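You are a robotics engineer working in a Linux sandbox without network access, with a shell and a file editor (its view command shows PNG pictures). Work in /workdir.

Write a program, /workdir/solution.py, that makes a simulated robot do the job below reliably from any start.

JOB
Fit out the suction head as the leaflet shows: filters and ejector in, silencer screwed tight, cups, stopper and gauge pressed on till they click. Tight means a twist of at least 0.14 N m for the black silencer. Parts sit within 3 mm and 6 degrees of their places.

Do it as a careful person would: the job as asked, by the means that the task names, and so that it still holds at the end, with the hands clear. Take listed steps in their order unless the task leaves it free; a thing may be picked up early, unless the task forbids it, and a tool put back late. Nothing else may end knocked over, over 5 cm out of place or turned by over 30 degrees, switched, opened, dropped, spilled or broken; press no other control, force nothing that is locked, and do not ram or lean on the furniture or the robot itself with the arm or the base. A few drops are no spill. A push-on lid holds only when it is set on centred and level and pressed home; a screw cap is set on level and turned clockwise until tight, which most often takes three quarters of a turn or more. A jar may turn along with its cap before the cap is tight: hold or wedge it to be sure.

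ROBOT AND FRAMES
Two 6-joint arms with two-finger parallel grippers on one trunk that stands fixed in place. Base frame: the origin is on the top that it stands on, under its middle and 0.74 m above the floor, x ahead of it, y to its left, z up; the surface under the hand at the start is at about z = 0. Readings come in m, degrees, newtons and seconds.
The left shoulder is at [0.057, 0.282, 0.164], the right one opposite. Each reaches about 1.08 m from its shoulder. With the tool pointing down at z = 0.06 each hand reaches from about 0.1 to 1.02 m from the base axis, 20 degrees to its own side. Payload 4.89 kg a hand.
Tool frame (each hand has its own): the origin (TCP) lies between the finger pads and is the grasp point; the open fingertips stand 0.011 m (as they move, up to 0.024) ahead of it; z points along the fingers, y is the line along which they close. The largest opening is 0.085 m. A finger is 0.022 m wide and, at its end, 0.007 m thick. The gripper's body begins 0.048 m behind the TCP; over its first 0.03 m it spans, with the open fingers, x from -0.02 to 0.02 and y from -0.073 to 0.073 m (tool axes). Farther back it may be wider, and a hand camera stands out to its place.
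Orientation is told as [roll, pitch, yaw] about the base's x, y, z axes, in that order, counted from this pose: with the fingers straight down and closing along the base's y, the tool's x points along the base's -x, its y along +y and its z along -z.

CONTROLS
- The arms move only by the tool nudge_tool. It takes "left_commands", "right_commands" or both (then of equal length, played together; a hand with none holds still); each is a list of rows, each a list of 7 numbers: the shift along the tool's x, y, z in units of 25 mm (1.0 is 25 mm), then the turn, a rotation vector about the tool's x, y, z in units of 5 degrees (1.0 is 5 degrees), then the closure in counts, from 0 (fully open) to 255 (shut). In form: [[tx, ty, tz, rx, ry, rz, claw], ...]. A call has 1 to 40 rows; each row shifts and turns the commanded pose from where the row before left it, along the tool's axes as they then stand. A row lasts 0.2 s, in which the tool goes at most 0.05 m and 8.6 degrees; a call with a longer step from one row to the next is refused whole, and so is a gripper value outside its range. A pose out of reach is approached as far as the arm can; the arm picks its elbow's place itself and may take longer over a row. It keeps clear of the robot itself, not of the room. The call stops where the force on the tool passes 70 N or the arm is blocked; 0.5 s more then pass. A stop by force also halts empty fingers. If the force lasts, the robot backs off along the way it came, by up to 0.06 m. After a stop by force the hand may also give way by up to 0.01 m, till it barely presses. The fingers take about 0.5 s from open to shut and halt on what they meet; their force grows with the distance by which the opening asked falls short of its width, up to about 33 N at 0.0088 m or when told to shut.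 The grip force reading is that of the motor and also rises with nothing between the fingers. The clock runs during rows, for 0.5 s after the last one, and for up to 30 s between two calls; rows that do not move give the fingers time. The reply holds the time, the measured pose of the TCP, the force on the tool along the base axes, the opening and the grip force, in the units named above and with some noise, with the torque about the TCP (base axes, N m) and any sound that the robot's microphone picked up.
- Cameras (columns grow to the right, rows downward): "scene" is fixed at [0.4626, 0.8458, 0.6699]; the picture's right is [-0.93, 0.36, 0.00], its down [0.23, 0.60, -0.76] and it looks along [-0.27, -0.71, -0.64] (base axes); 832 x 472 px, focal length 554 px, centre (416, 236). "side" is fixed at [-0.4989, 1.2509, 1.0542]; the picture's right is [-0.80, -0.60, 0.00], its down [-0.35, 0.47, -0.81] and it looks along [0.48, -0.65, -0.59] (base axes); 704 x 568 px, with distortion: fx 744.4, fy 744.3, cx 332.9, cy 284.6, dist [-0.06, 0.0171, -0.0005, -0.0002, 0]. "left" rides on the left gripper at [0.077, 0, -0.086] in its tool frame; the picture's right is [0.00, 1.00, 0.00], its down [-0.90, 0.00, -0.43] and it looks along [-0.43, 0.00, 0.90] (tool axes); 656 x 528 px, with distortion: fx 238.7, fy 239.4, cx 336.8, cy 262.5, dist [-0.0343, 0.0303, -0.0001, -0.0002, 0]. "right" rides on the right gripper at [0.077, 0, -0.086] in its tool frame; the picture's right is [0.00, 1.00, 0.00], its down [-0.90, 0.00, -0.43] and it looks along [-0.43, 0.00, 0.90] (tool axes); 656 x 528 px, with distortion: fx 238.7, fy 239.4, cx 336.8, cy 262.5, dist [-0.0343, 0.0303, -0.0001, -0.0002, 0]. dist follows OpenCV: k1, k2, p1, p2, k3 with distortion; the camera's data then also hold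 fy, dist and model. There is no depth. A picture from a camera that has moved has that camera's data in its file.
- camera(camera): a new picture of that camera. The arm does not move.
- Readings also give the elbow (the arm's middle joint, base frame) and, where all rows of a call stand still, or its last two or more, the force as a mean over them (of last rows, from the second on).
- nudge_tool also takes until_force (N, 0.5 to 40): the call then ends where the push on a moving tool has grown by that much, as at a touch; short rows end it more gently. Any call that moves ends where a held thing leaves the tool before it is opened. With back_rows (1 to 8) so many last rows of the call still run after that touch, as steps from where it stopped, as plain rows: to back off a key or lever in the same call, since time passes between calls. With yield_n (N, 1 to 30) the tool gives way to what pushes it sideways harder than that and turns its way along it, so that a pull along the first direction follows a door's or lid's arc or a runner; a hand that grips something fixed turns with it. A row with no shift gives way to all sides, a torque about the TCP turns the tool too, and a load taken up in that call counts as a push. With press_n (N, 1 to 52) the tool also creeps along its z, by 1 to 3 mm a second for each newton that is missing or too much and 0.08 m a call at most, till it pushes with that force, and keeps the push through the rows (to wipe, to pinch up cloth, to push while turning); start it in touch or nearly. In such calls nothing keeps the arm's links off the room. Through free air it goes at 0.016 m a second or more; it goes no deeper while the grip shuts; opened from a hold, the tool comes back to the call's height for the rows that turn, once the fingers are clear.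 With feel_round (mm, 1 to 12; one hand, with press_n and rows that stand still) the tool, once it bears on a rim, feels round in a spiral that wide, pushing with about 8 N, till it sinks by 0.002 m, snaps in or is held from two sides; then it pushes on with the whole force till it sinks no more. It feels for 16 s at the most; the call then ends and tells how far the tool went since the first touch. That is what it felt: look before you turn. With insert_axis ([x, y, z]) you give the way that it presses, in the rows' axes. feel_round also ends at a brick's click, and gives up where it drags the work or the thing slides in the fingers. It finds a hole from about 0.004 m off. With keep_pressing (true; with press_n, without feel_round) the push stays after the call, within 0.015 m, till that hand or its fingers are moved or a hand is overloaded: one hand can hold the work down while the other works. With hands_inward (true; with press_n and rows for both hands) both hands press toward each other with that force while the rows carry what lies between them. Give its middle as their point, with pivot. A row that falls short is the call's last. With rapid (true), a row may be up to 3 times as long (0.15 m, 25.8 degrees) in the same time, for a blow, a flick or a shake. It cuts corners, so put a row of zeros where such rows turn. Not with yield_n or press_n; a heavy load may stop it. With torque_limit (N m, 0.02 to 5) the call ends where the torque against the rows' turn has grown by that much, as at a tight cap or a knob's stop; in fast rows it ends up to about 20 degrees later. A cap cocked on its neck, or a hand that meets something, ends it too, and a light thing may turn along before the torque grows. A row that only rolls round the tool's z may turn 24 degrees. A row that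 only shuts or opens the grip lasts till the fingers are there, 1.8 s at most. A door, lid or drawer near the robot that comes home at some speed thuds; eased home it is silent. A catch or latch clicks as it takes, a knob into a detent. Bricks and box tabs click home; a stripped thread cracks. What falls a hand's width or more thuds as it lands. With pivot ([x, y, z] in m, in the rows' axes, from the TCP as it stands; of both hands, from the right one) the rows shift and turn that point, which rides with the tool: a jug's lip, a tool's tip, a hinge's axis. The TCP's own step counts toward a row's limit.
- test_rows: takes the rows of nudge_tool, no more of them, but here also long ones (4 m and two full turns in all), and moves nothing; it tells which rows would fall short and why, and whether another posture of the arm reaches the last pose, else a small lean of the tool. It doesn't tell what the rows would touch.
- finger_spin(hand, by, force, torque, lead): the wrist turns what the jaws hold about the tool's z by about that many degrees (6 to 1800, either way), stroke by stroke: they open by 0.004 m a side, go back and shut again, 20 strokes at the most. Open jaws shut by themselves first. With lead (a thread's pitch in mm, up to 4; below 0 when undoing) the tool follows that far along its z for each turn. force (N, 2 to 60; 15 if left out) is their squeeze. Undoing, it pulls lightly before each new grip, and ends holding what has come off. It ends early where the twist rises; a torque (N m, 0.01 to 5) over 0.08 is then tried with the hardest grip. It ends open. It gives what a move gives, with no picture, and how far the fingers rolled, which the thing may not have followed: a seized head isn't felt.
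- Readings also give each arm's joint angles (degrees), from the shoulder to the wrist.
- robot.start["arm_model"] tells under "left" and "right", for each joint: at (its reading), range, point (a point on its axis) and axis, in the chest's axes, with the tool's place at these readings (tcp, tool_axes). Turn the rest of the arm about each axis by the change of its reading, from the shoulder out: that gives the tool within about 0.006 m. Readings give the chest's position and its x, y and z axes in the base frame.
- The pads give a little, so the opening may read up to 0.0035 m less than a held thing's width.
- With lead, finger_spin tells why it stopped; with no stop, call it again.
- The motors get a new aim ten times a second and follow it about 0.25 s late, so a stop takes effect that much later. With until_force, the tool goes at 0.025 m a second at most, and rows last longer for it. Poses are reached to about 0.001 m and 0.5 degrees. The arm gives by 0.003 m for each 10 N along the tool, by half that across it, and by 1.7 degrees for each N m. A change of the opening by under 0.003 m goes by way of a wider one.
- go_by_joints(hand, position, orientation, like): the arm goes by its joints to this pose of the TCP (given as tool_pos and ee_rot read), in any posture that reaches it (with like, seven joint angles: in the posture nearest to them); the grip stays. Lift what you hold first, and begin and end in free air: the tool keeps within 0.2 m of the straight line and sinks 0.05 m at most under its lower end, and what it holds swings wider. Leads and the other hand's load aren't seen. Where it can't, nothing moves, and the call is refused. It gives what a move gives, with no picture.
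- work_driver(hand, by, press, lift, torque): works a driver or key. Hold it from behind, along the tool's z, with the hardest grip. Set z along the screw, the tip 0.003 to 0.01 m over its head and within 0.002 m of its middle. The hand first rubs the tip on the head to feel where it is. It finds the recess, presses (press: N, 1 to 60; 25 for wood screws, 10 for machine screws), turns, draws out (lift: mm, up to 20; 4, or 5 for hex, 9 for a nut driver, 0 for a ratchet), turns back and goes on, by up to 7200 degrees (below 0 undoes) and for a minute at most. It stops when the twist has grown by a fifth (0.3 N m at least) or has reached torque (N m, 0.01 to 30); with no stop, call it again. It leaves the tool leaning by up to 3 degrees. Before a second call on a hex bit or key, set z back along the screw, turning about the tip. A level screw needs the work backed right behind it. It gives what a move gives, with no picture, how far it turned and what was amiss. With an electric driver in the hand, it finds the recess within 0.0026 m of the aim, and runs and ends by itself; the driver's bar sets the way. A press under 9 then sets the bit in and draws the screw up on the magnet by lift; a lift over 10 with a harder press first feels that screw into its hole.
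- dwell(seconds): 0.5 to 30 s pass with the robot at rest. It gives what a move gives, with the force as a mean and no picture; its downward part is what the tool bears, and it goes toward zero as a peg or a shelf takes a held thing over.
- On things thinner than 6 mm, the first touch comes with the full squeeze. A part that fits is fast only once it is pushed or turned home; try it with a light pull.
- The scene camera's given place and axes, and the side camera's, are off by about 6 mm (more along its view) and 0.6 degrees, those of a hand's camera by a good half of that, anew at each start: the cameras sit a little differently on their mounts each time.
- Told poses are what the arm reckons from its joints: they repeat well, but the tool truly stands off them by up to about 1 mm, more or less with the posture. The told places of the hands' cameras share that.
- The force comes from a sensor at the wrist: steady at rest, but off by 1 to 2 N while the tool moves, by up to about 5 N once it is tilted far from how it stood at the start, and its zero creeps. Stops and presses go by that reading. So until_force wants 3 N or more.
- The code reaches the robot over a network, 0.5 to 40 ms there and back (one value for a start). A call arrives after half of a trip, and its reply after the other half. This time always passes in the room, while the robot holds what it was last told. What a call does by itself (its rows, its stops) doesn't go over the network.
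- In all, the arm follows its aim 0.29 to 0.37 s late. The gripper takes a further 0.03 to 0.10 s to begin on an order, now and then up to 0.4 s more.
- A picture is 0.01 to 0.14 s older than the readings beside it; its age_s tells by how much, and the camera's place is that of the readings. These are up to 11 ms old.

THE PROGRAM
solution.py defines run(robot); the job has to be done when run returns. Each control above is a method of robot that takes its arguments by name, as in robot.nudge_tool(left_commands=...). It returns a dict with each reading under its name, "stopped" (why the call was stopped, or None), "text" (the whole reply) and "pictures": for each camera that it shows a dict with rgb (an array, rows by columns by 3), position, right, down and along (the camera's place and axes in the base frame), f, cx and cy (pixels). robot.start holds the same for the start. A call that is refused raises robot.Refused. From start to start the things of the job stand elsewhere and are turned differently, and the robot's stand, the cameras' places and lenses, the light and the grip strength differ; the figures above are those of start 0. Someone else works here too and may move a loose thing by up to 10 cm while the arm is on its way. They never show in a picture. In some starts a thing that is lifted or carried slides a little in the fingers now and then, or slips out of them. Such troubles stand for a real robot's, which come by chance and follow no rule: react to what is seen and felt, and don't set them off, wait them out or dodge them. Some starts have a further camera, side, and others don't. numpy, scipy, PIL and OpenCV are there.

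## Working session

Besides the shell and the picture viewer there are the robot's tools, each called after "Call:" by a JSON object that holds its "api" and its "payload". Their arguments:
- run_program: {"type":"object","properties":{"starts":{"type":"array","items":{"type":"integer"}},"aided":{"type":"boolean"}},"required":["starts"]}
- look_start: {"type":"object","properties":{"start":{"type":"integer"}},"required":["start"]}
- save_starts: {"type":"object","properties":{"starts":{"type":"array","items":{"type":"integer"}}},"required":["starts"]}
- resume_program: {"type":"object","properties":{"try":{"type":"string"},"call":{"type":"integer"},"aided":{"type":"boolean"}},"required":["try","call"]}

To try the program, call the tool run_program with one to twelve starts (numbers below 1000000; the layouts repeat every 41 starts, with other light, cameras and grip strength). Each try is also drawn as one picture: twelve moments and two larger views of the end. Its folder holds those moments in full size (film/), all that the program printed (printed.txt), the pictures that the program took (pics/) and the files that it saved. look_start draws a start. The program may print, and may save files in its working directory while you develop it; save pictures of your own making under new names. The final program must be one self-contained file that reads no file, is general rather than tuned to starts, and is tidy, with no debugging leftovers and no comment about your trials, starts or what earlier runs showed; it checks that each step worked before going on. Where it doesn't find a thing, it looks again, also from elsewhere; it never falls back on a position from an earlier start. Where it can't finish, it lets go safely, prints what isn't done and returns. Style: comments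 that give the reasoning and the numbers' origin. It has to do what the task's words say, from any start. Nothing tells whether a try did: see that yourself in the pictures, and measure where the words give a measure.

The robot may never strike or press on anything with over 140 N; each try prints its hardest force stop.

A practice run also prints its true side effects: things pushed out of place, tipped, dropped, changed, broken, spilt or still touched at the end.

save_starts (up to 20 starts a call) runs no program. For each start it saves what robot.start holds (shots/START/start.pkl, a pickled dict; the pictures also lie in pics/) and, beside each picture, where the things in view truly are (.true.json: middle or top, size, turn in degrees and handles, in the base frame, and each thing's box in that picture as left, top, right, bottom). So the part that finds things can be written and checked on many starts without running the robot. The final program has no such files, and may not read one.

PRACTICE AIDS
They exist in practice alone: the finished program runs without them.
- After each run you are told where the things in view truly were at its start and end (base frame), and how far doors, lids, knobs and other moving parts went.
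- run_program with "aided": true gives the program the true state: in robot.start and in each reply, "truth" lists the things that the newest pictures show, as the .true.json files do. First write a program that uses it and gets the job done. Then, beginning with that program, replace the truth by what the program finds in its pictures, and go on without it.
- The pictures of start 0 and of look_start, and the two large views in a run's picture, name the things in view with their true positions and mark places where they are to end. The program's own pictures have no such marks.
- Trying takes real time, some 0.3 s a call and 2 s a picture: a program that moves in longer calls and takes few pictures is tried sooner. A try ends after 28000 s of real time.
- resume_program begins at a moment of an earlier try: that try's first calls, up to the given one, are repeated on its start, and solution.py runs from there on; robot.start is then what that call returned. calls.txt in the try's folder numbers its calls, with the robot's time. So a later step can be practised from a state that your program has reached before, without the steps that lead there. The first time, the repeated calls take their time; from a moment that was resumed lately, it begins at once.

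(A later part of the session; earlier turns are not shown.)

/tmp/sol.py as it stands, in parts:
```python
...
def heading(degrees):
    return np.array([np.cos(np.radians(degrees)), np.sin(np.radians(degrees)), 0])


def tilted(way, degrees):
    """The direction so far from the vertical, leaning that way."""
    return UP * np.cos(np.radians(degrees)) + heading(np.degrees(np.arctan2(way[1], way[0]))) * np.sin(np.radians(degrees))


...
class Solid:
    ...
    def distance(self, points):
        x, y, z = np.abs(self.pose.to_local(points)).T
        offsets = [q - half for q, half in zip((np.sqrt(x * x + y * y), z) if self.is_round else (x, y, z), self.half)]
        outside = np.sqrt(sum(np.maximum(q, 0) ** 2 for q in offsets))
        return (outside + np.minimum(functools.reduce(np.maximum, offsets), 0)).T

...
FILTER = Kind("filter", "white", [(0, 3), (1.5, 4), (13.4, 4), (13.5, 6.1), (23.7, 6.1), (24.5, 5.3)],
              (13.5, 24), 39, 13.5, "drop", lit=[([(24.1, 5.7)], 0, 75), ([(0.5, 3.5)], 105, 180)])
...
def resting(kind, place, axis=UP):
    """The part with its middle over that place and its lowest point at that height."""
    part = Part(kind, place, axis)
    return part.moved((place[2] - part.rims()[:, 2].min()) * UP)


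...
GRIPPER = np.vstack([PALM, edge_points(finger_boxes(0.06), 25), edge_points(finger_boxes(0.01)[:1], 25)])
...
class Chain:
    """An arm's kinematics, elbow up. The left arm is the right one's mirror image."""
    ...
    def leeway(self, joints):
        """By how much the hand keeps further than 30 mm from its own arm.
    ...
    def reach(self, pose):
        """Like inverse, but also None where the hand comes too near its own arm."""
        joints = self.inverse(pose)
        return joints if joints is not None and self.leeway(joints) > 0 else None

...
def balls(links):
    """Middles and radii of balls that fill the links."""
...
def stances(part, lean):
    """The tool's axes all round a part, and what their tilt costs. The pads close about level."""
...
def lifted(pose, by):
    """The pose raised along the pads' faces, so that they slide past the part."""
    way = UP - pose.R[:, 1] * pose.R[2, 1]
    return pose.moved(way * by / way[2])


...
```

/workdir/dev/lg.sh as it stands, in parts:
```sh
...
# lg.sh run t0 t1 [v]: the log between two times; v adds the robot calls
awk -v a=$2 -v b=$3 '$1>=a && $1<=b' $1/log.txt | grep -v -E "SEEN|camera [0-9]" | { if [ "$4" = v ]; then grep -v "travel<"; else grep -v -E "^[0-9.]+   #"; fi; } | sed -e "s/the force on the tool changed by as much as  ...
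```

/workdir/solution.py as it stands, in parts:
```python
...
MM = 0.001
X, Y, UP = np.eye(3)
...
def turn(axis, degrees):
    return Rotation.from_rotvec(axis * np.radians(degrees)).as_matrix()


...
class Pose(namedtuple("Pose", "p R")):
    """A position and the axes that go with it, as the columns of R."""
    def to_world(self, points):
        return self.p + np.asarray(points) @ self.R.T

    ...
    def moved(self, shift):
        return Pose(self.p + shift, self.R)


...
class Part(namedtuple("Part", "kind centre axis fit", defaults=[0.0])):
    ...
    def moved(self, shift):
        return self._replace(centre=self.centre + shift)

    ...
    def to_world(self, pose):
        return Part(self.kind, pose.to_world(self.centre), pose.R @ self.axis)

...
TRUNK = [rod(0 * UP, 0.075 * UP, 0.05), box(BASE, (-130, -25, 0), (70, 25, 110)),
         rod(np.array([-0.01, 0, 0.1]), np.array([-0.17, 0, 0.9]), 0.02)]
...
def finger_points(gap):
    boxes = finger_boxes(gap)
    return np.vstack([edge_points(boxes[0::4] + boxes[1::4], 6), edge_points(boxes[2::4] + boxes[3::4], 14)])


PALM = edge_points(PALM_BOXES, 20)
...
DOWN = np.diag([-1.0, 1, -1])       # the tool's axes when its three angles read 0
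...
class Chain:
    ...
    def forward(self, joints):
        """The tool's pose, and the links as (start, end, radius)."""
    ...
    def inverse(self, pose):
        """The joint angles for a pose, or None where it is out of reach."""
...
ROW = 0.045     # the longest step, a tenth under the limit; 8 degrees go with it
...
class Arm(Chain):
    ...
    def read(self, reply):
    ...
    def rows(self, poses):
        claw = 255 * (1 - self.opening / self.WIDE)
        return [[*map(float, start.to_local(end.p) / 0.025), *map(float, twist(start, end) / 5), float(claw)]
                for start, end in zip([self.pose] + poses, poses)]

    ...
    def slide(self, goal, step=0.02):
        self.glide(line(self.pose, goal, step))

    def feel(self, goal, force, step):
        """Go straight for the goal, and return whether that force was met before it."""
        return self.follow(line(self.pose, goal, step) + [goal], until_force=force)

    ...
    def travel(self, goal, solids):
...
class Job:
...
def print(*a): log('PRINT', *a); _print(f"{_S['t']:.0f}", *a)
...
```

View /tmp/a.png

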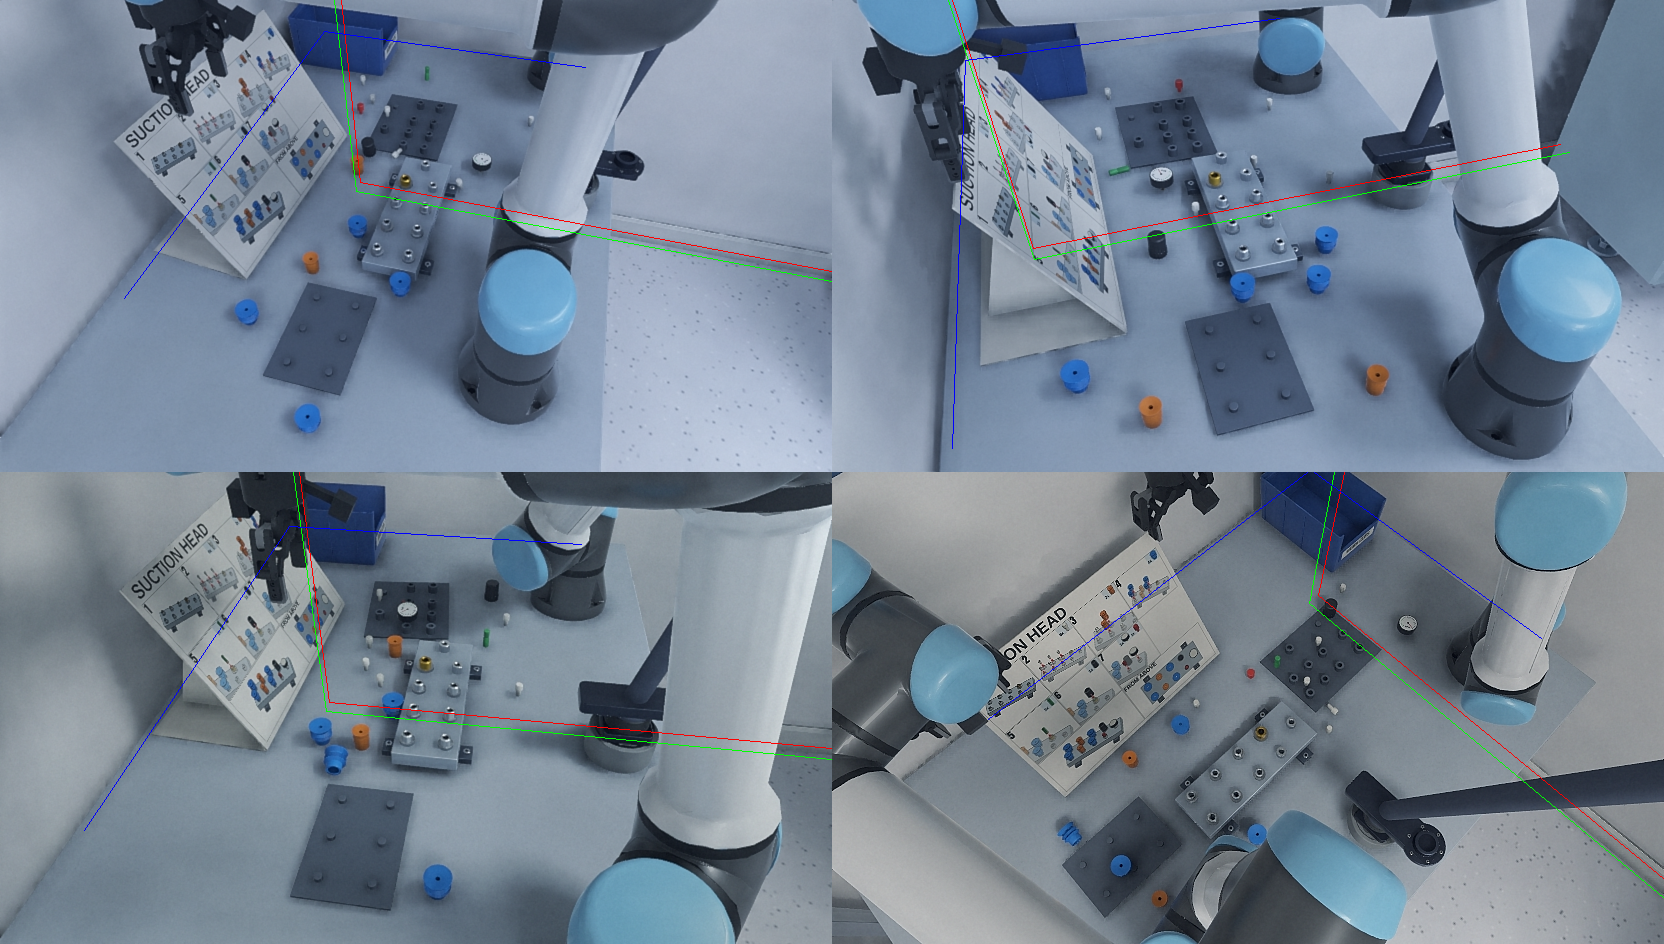

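```bash
cd /workdir; cat > dev/e7.py <<'E'

def run(robot):
    job = Job(robot); arm = job.arms[1]
    for a in job.arms:
        a.slide(Pose(np.array([a.pose.p[0] - 0.1, a.pose.p[1], 0.36]), DOWN), ROW); a.travel(a.rest, TRUNK)
    def say(tag, r=None):
        print(tag, np.round(arm.pose.p * 1000, 1), 'j', arm.joints, 'ik', np.round(arm.inverse(arm.pose), 1), 'model elbow', np.round(arm.forward(arm.joints)[1][4][0] * 1000), r and r['right_elbow'], r and [k for k in r if 'leant' in k], r and r['stopped'])
    arm.opening = 0.0
    # right wall by the fingertips
    R = turn(X, -75) @ DOWN
    arm.travel(Pose(np.array([0.45, -0.55, 0.30]), R), TRUNK)
    hit = arm.feel(Pose(np.array([0.45, -0.95, 0.30]), R), 4, 0.012)
    print('right wall', hit, arm.pose.to_world(finger_points(0.0))[:, 1].min(), arm.pose.to_world(PALM)[:, 1].min())
    arm.slide(arm.pose.moved(0.08 * Y))
    arm.travel(arm.rest, TRUNK)
    R = turn(Y, -75) @ DOWN
    arm.travel(Pose(np.array([0.58, -0.35, 0.36]), R), TRUNK)
    hit = arm.feel(Pose(np.array([0.80, -0.35, 0.36]), R), 4, 0.012)
    print('front wall', hit, arm.pose.to_world(finger_points(0.0))[:, 0].max(), arm.pose.to_world(PALM)[:, 0].max())
    arm.slide(arm.pose.moved(-0.08 * X))
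    arm.travel(arm.rest, TRUNK)
    for p, r, way in (((160, -120, 112), [0, 0, -78], (-1, -1, 0.6)), ((60, -170, 70), [-1.8, 23.6, 113.7], (0, -0.7, 1))):
        pose = Pose(np.array(p) * MM, Rotation.from_euler('xyz', r, True).as_matrix() @ DOWN)
        try:
            arm.travel(pose.moved([0.15, 0, 0.08]), TRUNK); arm.slide(pose.moved(0.03 * UP))
        except Setback as e: print(e)
        for i in range(30):
            pose = arm.pose.moved(0.004 * np.array(way))
            r = arm.read(robot.nudge_tool(right_commands=arm.rows([pose, pose])))
            if i % 6 == 0: say('step', r)
            if r['stopped'] or any('leant' in k for k in r): break
        say('END', r)
        arm.slide(arm.pose.moved([0.03, 0.03, 0]))
        arm.slide(arm.pose.moved([0.1, 0, 0.03]))
E
cat src/[a-z]_*.py dev/e7.py > solution.py
```

```text
(no output)
```

Call:
{"api": "run_program", "payload": {"starts": [15], "aided": true}}

```text
start 15: the program crashed; ended at 8 s after 6 calls; force stops 0; side effects: none; picture: runs/014_start15/film.png
truly, at the start (base frame, m): white filter middle [0.213, 0.035, 0.012], turned -63.0 degrees; white filter middle [0.102, -0.206, 0.012], turned 120.0 degrees; white filter middle [0.468, -0.195, 0.012], turned 117.0 degrees; white filter middle [0.515, -0.263, 0.012], turned 172.0 degrees; white filter middle [0.362, -0.029, 0.009], turned 117.0 degrees; white filter middle [0.42, -0.151, 0.018], turned 104.0 degrees; green ejector cartridge middle [0.37, -0.325, 0.018], turned 107.0 degrees; large suction cup middle [0.482, 0.426, 0.017], turned -80.0 degrees; small suction cup middle [0.421, 0.303, 0.017], turned 138.0 degrees; large suction cup middle [0.259, 0.309, 0.017], turned 38.0 degrees; large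 suction cup middle [0.32, 0.567, 0.017], turned -16.0 degrees; small suction cup middle [0.427, 0.039, 0.017], turned -33.0 degrees; large suction cup middle [0.371, 0.202, 0.017], turned -26.0 degrees; black silencer middle [0.421, -0.018, 0.022], turned -75.0 degrees; red stopper middle [0.484, -0.151, 0.013], turned -6.0 degrees; vacuum gauge middle [0.182, -0.028, 0.017], turned -122.0 degrees
truly, at the end (base frame, m): white filter middle [0.213, 0.035, 0.012], turned -63.0 degrees; white filter middle [0.468, -0.195, 0.012], turned 117.0 degrees; white filter middle [0.515, -0.263, 0.012], turned 172.0 degrees; white filter middle [0.362, -0.029, 0.009], turned 117.0 degrees; white filter middle [0.42, -0.151, 0.018], turned 104.0 degrees; green ejector cartridge middle [0.37, -0.325, 0.018], turned 107.0 degrees; large suction cup middle [0.482, 0.426, 0.017], turned -80.0 degrees; small suction cup middle [0.421, 0.303, 0.017], turned 138.0 degrees; large suction cup middle [0.259, 0.309, 0.017], turned 38.0 degrees; large suction cup middle [0.32, 0.567, 0.017], turned -16.0 degrees; small suction cup middle [0.427, 0.039, 0.017], turned -33.0 degrees; large suction cup middle [0.371, 0.202, 0.017], turned -26.0 degrees; black silencer middle [0.421, -0.018, 0.022], turned -75.0 degrees; red stopper middle [0.484, -0.151, 0.013], turned -6.0 degrees; vacuum gauge middle [0.182, -0.028, 0.017], turned -122.0 degrees; cup board middle [0.355, 0.425, 0.007], turned -90.0 degrees
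Traceback (most recent call last):
  File "solution.py", line 1908, in run
    arm.travel(Pose(np.array([0.45, -0.55, 0.30]), R), TRUNK)
    ~~~~~~~~~~^^^^^^^^^^^^^^^^^^^^^^^^^^^^^^^^^^^^^^^^^^^^^^^
  File "solution.py", line 1139, in travel
    raise Setback(f"the {self.name} arm found no clear way")
<run_path>.Setback: the right arm found no clear way
```

```bash
cd /workdir; export OMP_NUM_THREADS=1; python - <<'E'
exec(open('dev/lib.py').read())
c=Chain(-1)
for t in (-30,-45,-60):
  for yaw in (0,90,-90,180):
    R=turn(X,t)@turn(UP,yaw)@DOWN
    P=[Pose(np.array([0.5,y,0.25]),R) for y in (-0.52,-0.6,-0.68,-0.8)]; J=[c.reach(p) for p in P]
    if J[0] is not None: print(t,yaw,[j is not None for j in J],[(round(p.to_world(finger_points(0.0))[:,1].min()*1000),round(p.to_world(PALM)[:,1].min()*1000),round((lambda m,r:(m[:,1]-r).min())(*balls(c.forward(j)[1][2:]))*1000)) for p,j in zip(P,J) if j is not None][:3:2])
print(c.reach(Pose(np.array([0.58, -0.35, 0.36]),turn(Y,-75)@DOWN)),c.reach(Pose(np.array([0.58, -0.35, 0.36]),turn(Y,-60)@DOWN)))
E
```

```text
-30 0 [True, True, True, True] [(-540, -551, -569), (-700, -711, -678)]
-30 90 [True, True, True, True] [(-542, -567, -569), (-702, -727, -678)]
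-30 -90 [True, True, True, True] [(-542, -527, -569), (-702, -687, -678)]
-30 180 [True, True, True, True] [(-540, -551, -569), (-700, -711, -678)]
-45 0 [True, True, True, True] [(-542, -527, -534), (-702, -687, -647)]
-45 90 [True, True, True, True] [(-545, -533, -534), (-705, -693, -647)]
-45 -90 [True, True, True, True] [(-545, -508, -534), (-705, -668, -647)]
-45 180 [True, True, True, True] [(-542, -527, -534), (-702, -687, -647)]
-60 0 [True, True, True, True] [(-545, -502, -505), (-705, -662, -624)]
-60 90 [True, True, True, True] [(-546, -499, -505), (-706, -659, -624)]
-60 -90 [True, True, True, True] [(-546, -495, -505), (-706, -655, -624)]
[-13.3058229   -7.92410261 139.22394471 205.90545083  77.15545811
  -3.50270475] [-12.19623868 -15.10682233 132.34487352 176.66846485  79.45795143
  -6.1679868 ]
```

```bash
cd /workdir; sed -i 's/R = turn(X, -75) @ DOWN/R = turn(X, -60) @ DOWN/; s/\[0.45, -0.55, 0.30\]/[0.5, -0.52, 0.25]/; s/\[0.45, -0.95, 0.30\]/[0.5, -0.85, 0.25]/' dev/e7.py; cat src/[a-z]_*.py dev/e7.py > solution.py
```

```text
(no output)
```

Call:
{"api": "run_program", "payload": {"starts": [15], "aided": true}}

```text
start 15: the program ran to its end; ended at 81 s after 48 calls; force stops 0; side effects: none; picture: runs/015_start15/film.png
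truly, at the start (base frame, m): white filter middle [0.213, 0.035, 0.012], turned -63.0 degrees; white filter middle [0.102, -0.206, 0.012], turned 120.0 degrees; white filter middle [0.468, -0.195, 0.012], turned 117.0 degrees; white filter middle [0.515, -0.263, 0.012], turned 172.0 degrees; white filter middle [0.362, -0.029, 0.009], turned 117.0 degrees; white filter middle [0.42, -0.151, 0.018], turned 104.0 degrees; green ejector cartridge middle [0.37, -0.325, 0.018], turned 107.0 degrees; large suction cup middle [0.482, 0.426, 0.017], turned -80.0 degrees; small suction cup middle [0.421, 0.303, 0.017], turned 138.0 degrees; large suction cup middle [0.259, 0.309, 0.017], turned 38.0 degrees; large suction cup middle [0.32, 0.567, 0.017], turned -16.0 degrees; small suction cup middle [0.427, 0.039, 0.017], turned -33.0 degrees; large suction cup middle [0.371, 0.202, 0.017], turned -26.0 degrees; black silencer middle [0.421, -0.018, 0.022], turned -75.0 degrees; red stopper middle [0.484, -0.151, 0.013], turned -6.0 degrees; vacuum gauge middle [0.182, -0.028, 0.017], turned -122.0 degrees
truly, at the end (base frame, m): white filter middle [0.213, 0.035, 0.012], turned -63.0 degrees; white filter middle [0.102, -0.206, 0.012], turned 120.0 degrees; white filter middle [0.468, -0.195, 0.012], turned 117.0 degrees; white filter middle [0.515, -0.263, 0.012], turned 172.0 degrees; white filter middle [0.362, -0.029, 0.009], turned 117.0 degrees; white filter middle [0.42, -0.151, 0.018], turned 104.0 degrees; green ejector cartridge middle [0.37, -0.325, 0.018], turned 107.0 degrees; large suction cup middle [0.482, 0.426, 0.017], turned -80.0 degrees; small suction cup middle [0.421, 0.303, 0.017], turned 138.0 degrees; large suction cup middle [0.259,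 0.309, 0.017], turned 38.0 degrees; large suction cup middle [0.32, 0.567, 0.017], turned -16.0 degrees; small suction cup middle [0.427, 0.039, 0.017], turned -33.0 degrees; large suction cup middle [0.371, 0.202, 0.017], turned -26.0 degrees; black silencer middle [0.421, -0.018, 0.022], turned -75.0 degrees; red stopper middle [0.484, -0.151, 0.013], turned -6.0 degrees; vacuum gauge middle [0.182, -0.028, 0.017], turned -122.0 degrees
right wall True -0.652132106554609 -0.6095435188282684
front wall True 0.7499567535692678 0.6882031747297229
step [ 156.3 -124.3  143.8] j [ 46.4 -24.2 139.2 114.9  89.9 124.5] ik [ 46.4 -24.2 139.2 114.9  89.9 124.5] model elbow [ -60. -546.  552.] [-0.065, -0.5409, 0.5519] [] None
step [ 132.9 -147.9  159.1] j [ 46.5 -31.8 140.2 108.4  89.9 124.6] ik [ 46.5 -31.8 140.2 108.4  89.9 124.6] model elbow [ -94. -582.  525.] [-0.0989, -0.5781, 0.525] [] None
END [ 123.1 -158.   162.7] j [ 46.5 -34.4 140.5 105.5  89.9 124.8] ik [ 46.5 -34.4 140.5 105.4  89.9 124.7] model elbow [-105. -594.  515.] [-0.1101, -0.5901, 0.5152] ['the right forearm leant on something, up to 63 N'] stopped in row 2 (right hand): the arm was blocked (forearm on something outside); the commanded pose is now the measured one
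step [  60.3 -172.6  103.8] j [ 74.1 -15.5 139.2 106.3 106.  -37.4] ik [ 74.1 -15.4 139.2 106.2 106.  -37.4] model elbow [  29. -529.  574.] [0.0221, -0.527, 0.574] [] None
step [  59.9 -189.3  127.9] j [ 73.3 -21.2 138.6 100.2 106.2 -38.2] ik [ 73.3 -21.1 138.6 100.2 106.2 -38.2] model elbow [  16. -567.  560.] [0.0088, -0.565, 0.56] [] None
END [  59.6 -197.9  139.2] j [ 73.1 -23.6 138.2  97.2 106.6 -38.2] ik [ 73.2 -23.5 138.2  97.2 106.7 -38.1] model elbow [  11. -583.  553.] [0.0042, -0.5809, 0.553] ['the right forearm leant on something, up to 51 N'] None
```

```bash
cd /workdir; g(){ grep -B$3 -n "$2" runs/013_start$1/log.txt | grep -v -E "camera|SEEN" | sed -e 's/<fit_one//' -e 's/; the commanded pose.*//' | cut -c1-${4:-190} | head -${5:-40}; echo; }; echo S4; g 4 "no clear way" 3 200 16; echo S9; g 9 "PRINT Setback" 3 300; echo S17; grep -E "INSP|PRINT|PLAN" runs/013_start17/log.txt | grep -B2 -E "did not close|met something" | cut -c1-150; echo S8; grep -E "INSP|PRINT|PLAN" runs/013_start8/log.txt | grep -B2 Setback | cut -c1-150; echo S12; g 12 "met something" 5 200
```

```text
S4
115-129.8   TEST right hand would fall short: row 21, 22, 23 (row 21: the arm would meet the robot's body; short by 0.043 m and 6.0 degrees; no clear posture reaches the last pose from here; it does w
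116-129.8   TEST right hand would fall short: row 34 (row 34: the arm would meet the robot's body; short by 0.009 m and 5.0 degrees; no clear posture reaches the last pose from here; it does with the 
117-129.8   TEST right hand would fall short: row 18, 19, 20 (row 18: the arm would meet the robot's body; short by 0.031 m and 5.0 degrees; no clear posture reaches the last pose from here; it does w
118:129.8 PRINT Setback: the right arm found no clear way.
--
259-373.1   TEST right hand would fall short: row 21, 22, 23 (row 21: the arm would meet the robot's body; short by 0.043 m and 6.0 degrees; no clear posture reaches the last pose from here; it does w
260-373.1   TEST right hand would fall short: row 34 (row 34: the arm would meet the robot's body; short by 0.009 m and 5.0 degrees; no clear posture reaches the last pose from here; it does with the 
261-373.1   TEST right hand would fall short: row 18, 19, 20 (row 18: the arm would meet the robot's body; short by 0.031 m and 5.0 degrees; no clear posture reaches the last pose from here; it does w
262:373.1 PRINT Setback: the right arm found no clear way.
--
404-585.2   TEST right hand would fall short: row 21, 22, 23 (row 21: the arm would meet the robot's body; short by 0.043 m and 6.0 degrees; no clear posture reaches the last pose from here; it does w
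405-585.2   TEST right hand would fall short: row 33 (row 33: the arm would meet the robot's body; short by 0.009 m and 5.0 degrees; no clear posture reaches the last pose from here; it does with the 
406-585.2   TEST right hand would fall short: row 34 (row 34: the arm would meet the robot's body; short by 0.007 m and 5.0 degrees; no clear posture reaches the last pose from here; it does with the 
407:585.2 PRINT Setback: the right arm found no clear way.
--
435-623.4   TEST right hand would fall short: row 21, 22, 23 (row 21: the arm would meet the robot's body; short by 0.04 m and 6.0 degrees; no clear posture reaches the last pose from here; it does wi

S9
106-149.0   #105 feel<grip<do_steps r n12 {'until_force': 5} (342.3,27.1,39.7) [0.1, 0.0, 44.9] F [-0.1, 0.4, 0.4] gap25.5   
107-150.1   #106 set_fingers<grip<do_steps r n1  (342.3,27.1,39.8) [0.1, 0.0, 44.9] F [0.0, 0.3, 0.3] gap12.0   
108-152.4   #107 slide<do_steps r n8  (341.8,26.8,140.2) [0.1, -0.2, 45.4] F [0.3, -0.4, -0.3] gap0.0 stopped in row 8 (right hand): the held thing left the tool
109:152.4 PRINT Setback: the right arm was stopped on its way.

S17
134.8 INSP filter (361.9,-272.2,60.3) T28 h-112 f0.28 err(-65.1,-69.2,48.3) trueT0
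134.8 PLAN right cost2.8 lean0 hold(0.0,0.0,28.0) play14 goal 3
155.9 PRINT Setback: the fingers did not close on the filter.
--
650.8 INSP filter (374.5,-272.1,57.2) T24 h180 f0.28 err(193.5,40.9,45.2) trueT0
650.8 PLAN right cost6.7 lean15 hold(2.3,0.0,27.8) play14 goal 8
670.4 PRINT Setback: the fingers did not close on the filter.
772.3 INSP filter (372.7,-271.7,70.0) T27 h171 f0.26 err(191.7,41.3,58.0) trueT0
772.3 PLAN right cost3.7 lean15 hold(2.3,0.0,27.8) play14 goal 8
788.6 PRINT Setback: the fingers did not close on the filter.
--
834.2 INSP filter (361.7,-272.8,68.8) T28 h-109 f0.30 err(180.7,40.2,56.8) trueT0
834.2 PLAN right cost3.0 lean0 hold(0.0,0.0,28.0) play14 goal 8
851.4 PRINT Setback: the fingers did not close on the filter.
871.4 INSP filter (374.7,-274.0,30.4) T134 h-85 f0.28 err(193.7,39.0,18.4) trueT0
871.4 PLAN right cost5.7 lean-105 hold(-0.7,0.0,19.8) play14 goal filter (440.0,-140.0,15.4) T115 h0 f0.00
891.6 PRINT Setback: the fingers met something beside the filter.
--
1467.3 INSP stopper (382.8,-321.0,20.1) T180 h0 f0.62 err(-0.2,1.0,1.1) trueT180
1467.3 PLAN right cost7.8 lean-120 hold(-2.2,0.0,18.7) play7 goal stopper (420.0,-160.0,17.2) T115 h0 f0.00
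1488.4 PRINT Setback: the fingers met something beside the stopper.
S8
324.5 INSP filter (458.7,-108.8,26.6) T26 h69 f0.27 err(76.7,-190.8,14.6) trueT0
324.5 PLAN none
324.5 PRINT Setback: there is no way to grip that filter.
339.2 INSP filter (456.5,-113.5,27.7) T41 h157 f0.26 err(74.5,-195.5,15.7) trueT0
339.2 PLAN right cost4.2 lean0 hold(0.0,0.0,28.0) play14 goal 8
354.3 PRINT Setback: the fingers did not close on the filter.
364.3 INSP filter (454.7,-125.9,20.9) T71 h-154 f0.30 err(72.7,-207.9,8.9) trueT0
364.3 PLAN none
364.3 PRINT Setback: there is no way to grip that filter.
S12
407-572.3 INSP silencer (287.7,-110.7,12.8) T92 h89 f0.30 err(-201.3,110.3,-6.2) trueT0
408-572.3 PLAN right cost0.5 lean-90 hold(3.0,0.0,20.9) play14 goal silencer (200.0,-140.0,14.3) T90 h0 f0.00
409-585.8   #412 travel<go<grip r n3  (287.3,-106.7,83.8) [-0.2, 1.9, 88.9] F [-0.1, -1.0, 0.3] gap42.8   
410-588.3   #413 feel<grip<do_steps r n12 {'until_force': 5} (287.8,-107.1,46.8) [-0.1, 2.0, 88.4] F [-0.3, -0.3, 0.7] gap42.8 stopped in row 10 (right hand): the force on the tool changed by as much 
411:588.3 PRINT Setback: the fingers met something beside the silencer.
```

```bash
cd /workdir; grep -E "INSP|PLAN|PRINT|HOLD" runs/013_start4/log.txt | head -42 | cut -c1-150; sed -n 117p runs/013_start4/log.txt
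```

```text
129.8 INSP filter (207.9,-111.6,6.1) T90 h179 f0.67 err(0.9,0.4,0.1) trueT90
129.8 PLAN right cost8.5 lean-30 hold(-3.8,0.0,27.1) play14 goal filter (380.0,20.0,12.2) T0 h0 f0.00
129.8 PRINT Setback: the right arm found no clear way.
151.4 INSP filter (180.8,-70.3,12.2) T0 h0 f0.50 err(0.8,0.7,0.3) trueT0
151.4 PLAN right cost2.2 lean0 hold(0.0,0.0,28.0) play14 goal 3
171.3 HOLD filter was err(-0.0,0.5,0.5) trueT0 T0 gap12.4
187.6 INSP filter (329.2,-198.6,18.3) T0 h0 f0.68 err(1.2,0.4,0.3) trueT0
187.6 PLAN right cost2.6 lean0 hold(4.0,0.0,28.0) play14 goal 4
207.3 HOLD filter was err(0.1,1.1,-0.6) trueT1 T0 gap12.4
245.3 INSP filter (383.9,-337.5,12.2) T0 h0 f0.42 err(1.9,0.5,0.3) trueT0
245.3 PLAN right cost3.4 lean0 hold(0.0,0.0,28.0) play14 goal 5
263.0 HOLD filter was err(-0.3,1.6,0.1) trueT0 T0 gap12.4
281.1 INSP filter (282.3,-113.5,18.3) T0 h0 f0.65 err(1.3,0.5,0.3) trueT0
281.1 PLAN right cost3.7 lean0 hold(0.0,0.0,28.0) play14 goal 6
301.1 HOLD filter was err(0.6,1.7,0.3) trueT1 T0 gap12.0
334.8 INSP filter (403.8,78.6,12.2) T0 h0 f0.43 err(0.8,0.6,0.3) trueT0
334.8 PLAN left cost3.6 lean0 hold(0.0,0.0,28.0) play14 goal 7
353.8 HOLD filter was err(0.7,0.4,0.2) trueT0 T0 gap12.4
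373.1 INSP filter (208.0,-111.6,6.1) T90 h179 f0.66 err(1.0,0.4,0.1) trueT90
373.1 PLAN right cost8.5 lean-30 hold(-3.8,0.0,27.1) play14 goal filter (380.0,20.0,12.2) T0 h0 f0.00
373.1 PRINT Setback: the right arm found no clear way.
585.2 INSP filter (208.0,-111.5,6.1) T90 h179 f0.60 err(1.0,0.5,0.1) trueT90
585.2 PLAN right cost8.5 lean-30 hold(-3.8,0.0,27.1) play14 goal filter (380.0,20.0,12.2) T0 h0 f0.00
585.2 PRINT Setback: the right arm found no clear way.
623.4 INSP filter (207.6,-111.6,6.1) T90 h179 f0.65 err(0.6,0.4,0.1) trueT90
623.4 PLAN right cost8.5 lean-30 hold(-3.8,0.0,27.1) play14 goal filter (380.0,20.0,12.2) T0 h0 f0.00
623.4 PRINT Setback: the right arm found no clear way.
670.3 INSP filter (208.0,-111.6,6.1) T90 h179 f0.72 err(1.0,0.4,0.1) trueT90
670.3 PLAN right cost8.5 lean-30 hold(-3.8,0.0,27.1) play14 goal filter (380.0,20.0,12.2) T0 h0 f0.00
670.3 PRINT Setback: the right arm found no clear way.
688.4 INSP filter (207.6,-111.4,6.1) T90 h177 f0.55 err(0.6,0.6,0.1) trueT90
688.4 PLAN right cost8.6 lean45 hold(2.4,0.0,26.1) play14 goal filter (380.0,20.0,12.2) T0 h0 f0.00
712.2 HOLD filter was err(-0.7,-0.7,-0.1) trueT2 T0 gap12.4
725.4 INSP filter (381.2,21.5,12.2) T0 h0 f0.59 err(0.2,0.5,0.3) trueT0
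725.4 PLAN right cost2.9 lean0 hold(0.0,0.0,28.0) play14 goal 8
740.2 HOLD filter was err(-0.8,1.1,0.1) trueT0 T0 gap12.4
765.7 INSP small cup (403.6,247.3,16.8) T0 h0 f0.60 err(0.6,0.3,-0.2) trueT0
765.7 PLAN left cost0.3 lean0 hold(0.0,0.0,22.7) play14 goal 5
776.4 HOLD small cup kept f0.92 was err(-0.0,-0.5,-0.1) trueT0 T0 seen err(0.7,-0.6,-1.0) T1 gap26.0
790.7 INSP small cup (172.3,371.4,16.8) T0 h0 f0.45 err(0.3,-0.6,-0.2) trueT0
790.7 PLAN left cost4.0 lean45 hold(-4.7,0.0,18.7) play14 goal 6
807.0 HOLD small cup kept f0.52 was err(0.2,0.8,0.3) trueT1 T0 seen err(0.3,0.5,-0.2) T0 gap26.4
129.8   TEST right hand would fall short: row 18, 19, 20 (row 18: the arm would meet the robot's body; short by 0.031 m and 5.0 degrees; no clear posture reaches the last pose from here; it does with the tool turned by [7.0, 0.0, 13.0] degrees about the base axes)
```

```bash
cd /workdir; export OMP_NUM_THREADS=1; cat > /tmp/t.py <<'E'
exec(open('/workdir/dev/lib.py').read())
c=Chain(-1); p=resting(FILTER,np.array([0.208,-0.1116,0]),tilted(heading(179),90))
for L,hc in ((-30,(-3.8,0,27.1)),(45,(2.4,0,26.1))):
  ax,cost=stances(p,L)
  for i in np.argsort(cost)[:3]:
    for up in (0,0.05,0.1):
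        pose=lifted(Pose(p.centre-ax[i]@np.array(hc)*MM,ax[i]),up); j=c.inverse(pose)
        if j is None: print(L,i,up,'none'); continue
        links=c.forward(j)[1]; H=pose.to_world(GRIPPER)
        print(L,i,up,j.round(0),'lee',round(c.leeway(j)*1000),'hand',[round(t.distance(H).min()*1000) for t in TRUNK[:3]],'links',[[round((t.distance(m)-r).min()*1000) for t in TRUNK[:3]] for l in links[4:] for m,r in [balls([l])]])
E
python /tmp/t.py
```

```text
-30 0 0 [  80.   36.  152.  202.  149. -107.] lee 15 hand [55, 31, 105] links [[157, 155, 181], [122, 140, 145], [63, 68, 70], [32, 42, 46]]
-30 0 0.05 [  80.   22.  152.  189.  149. -107.] lee 26 hand [56, 31, 92] links [[185, 176, 191], [142, 150, 145], [99, 90, 70], [62, 46, 46]]
-30 0 0.1 [  80.    8.  151.  174.  149. -107.] lee 33 hand [82, 57, 94] links [[218, 204, 201], [172, 170, 146], [141, 124, 70], [97, 72, 45]]
-30 1 0 [  81.   30.  147.  175.  151. -105.] lee 30 hand [49, 29, 102] links [[144, 133, 159], [100, 111, 113], [40, 36, 35], [10, 12, 11]]
-30 1 0.05 [  82.   18.  145.  161.  151. -105.] lee 37 hand [38, 29, 78] links [[168, 149, 158], [120, 117, 100], [79, 57, 21], [41, 14, -5]]
-30 1 0.1 [  82.    9.  141.  148.  151. -104.] lee 40 hand [62, 35, 68] links [[198, 174, 156], [153, 139, 88], [125, 96, 9], [77, 40, -21]]
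-30 2 0 [  79.   47.  154.  230.  146. -107.] lee 4 hand [62, 40, 105] links [[168, 163, 161], [142, 166, 172], [86, 99, 103], [53, 63, 79]]
-30 2 0.05 none
-30 2 0.1 none
45 1 0 [ 72.  21. 154. 191. 133.  67.] lee 22 hand [50, 47, 104] links [[206, 194, 217], [142, 150, 149], [99, 91, 75], [64, 48, 51]]
45 1 0.05 [ 72.   7. 153. 176. 133.  67.] lee 25 hand [52, 53, 85] links [[236, 221, 226], [172, 171, 151], [143, 126, 78], [93, 64, 54]]
45 1 0.1 [ 72.  -6. 150. 160. 133.  67.] lee 40 hand [73, 69, 87] links [[270, 251, 235], [208, 200, 153], [188, 167, 82], [130, 97, 58]]
45 2 0 [ 75.  18. 146. 164. 137.  69.] lee 61 hand [43, 46, 96] links [[185, 164, 184], [120, 117, 106], [79, 58, 31], [42, 14, 0]]
45 2 0.05 [ 75.   8. 143. 150. 137.  70.] lee 67 hand [32, 41, 68] links [[213, 187, 183], [153, 139, 97], [125, 97, 25], [71, 33, -4]]
45 2 0.1 [ 76.   1. 138. 138. 137.  71.] lee 64 hand [52, 39, 58] links [[245, 215, 182], [193, 171, 89], [175, 142, 22], [110, 69, -4]]
45 0 0 none
45 0 0.05 none
45 0 0.1 none
```

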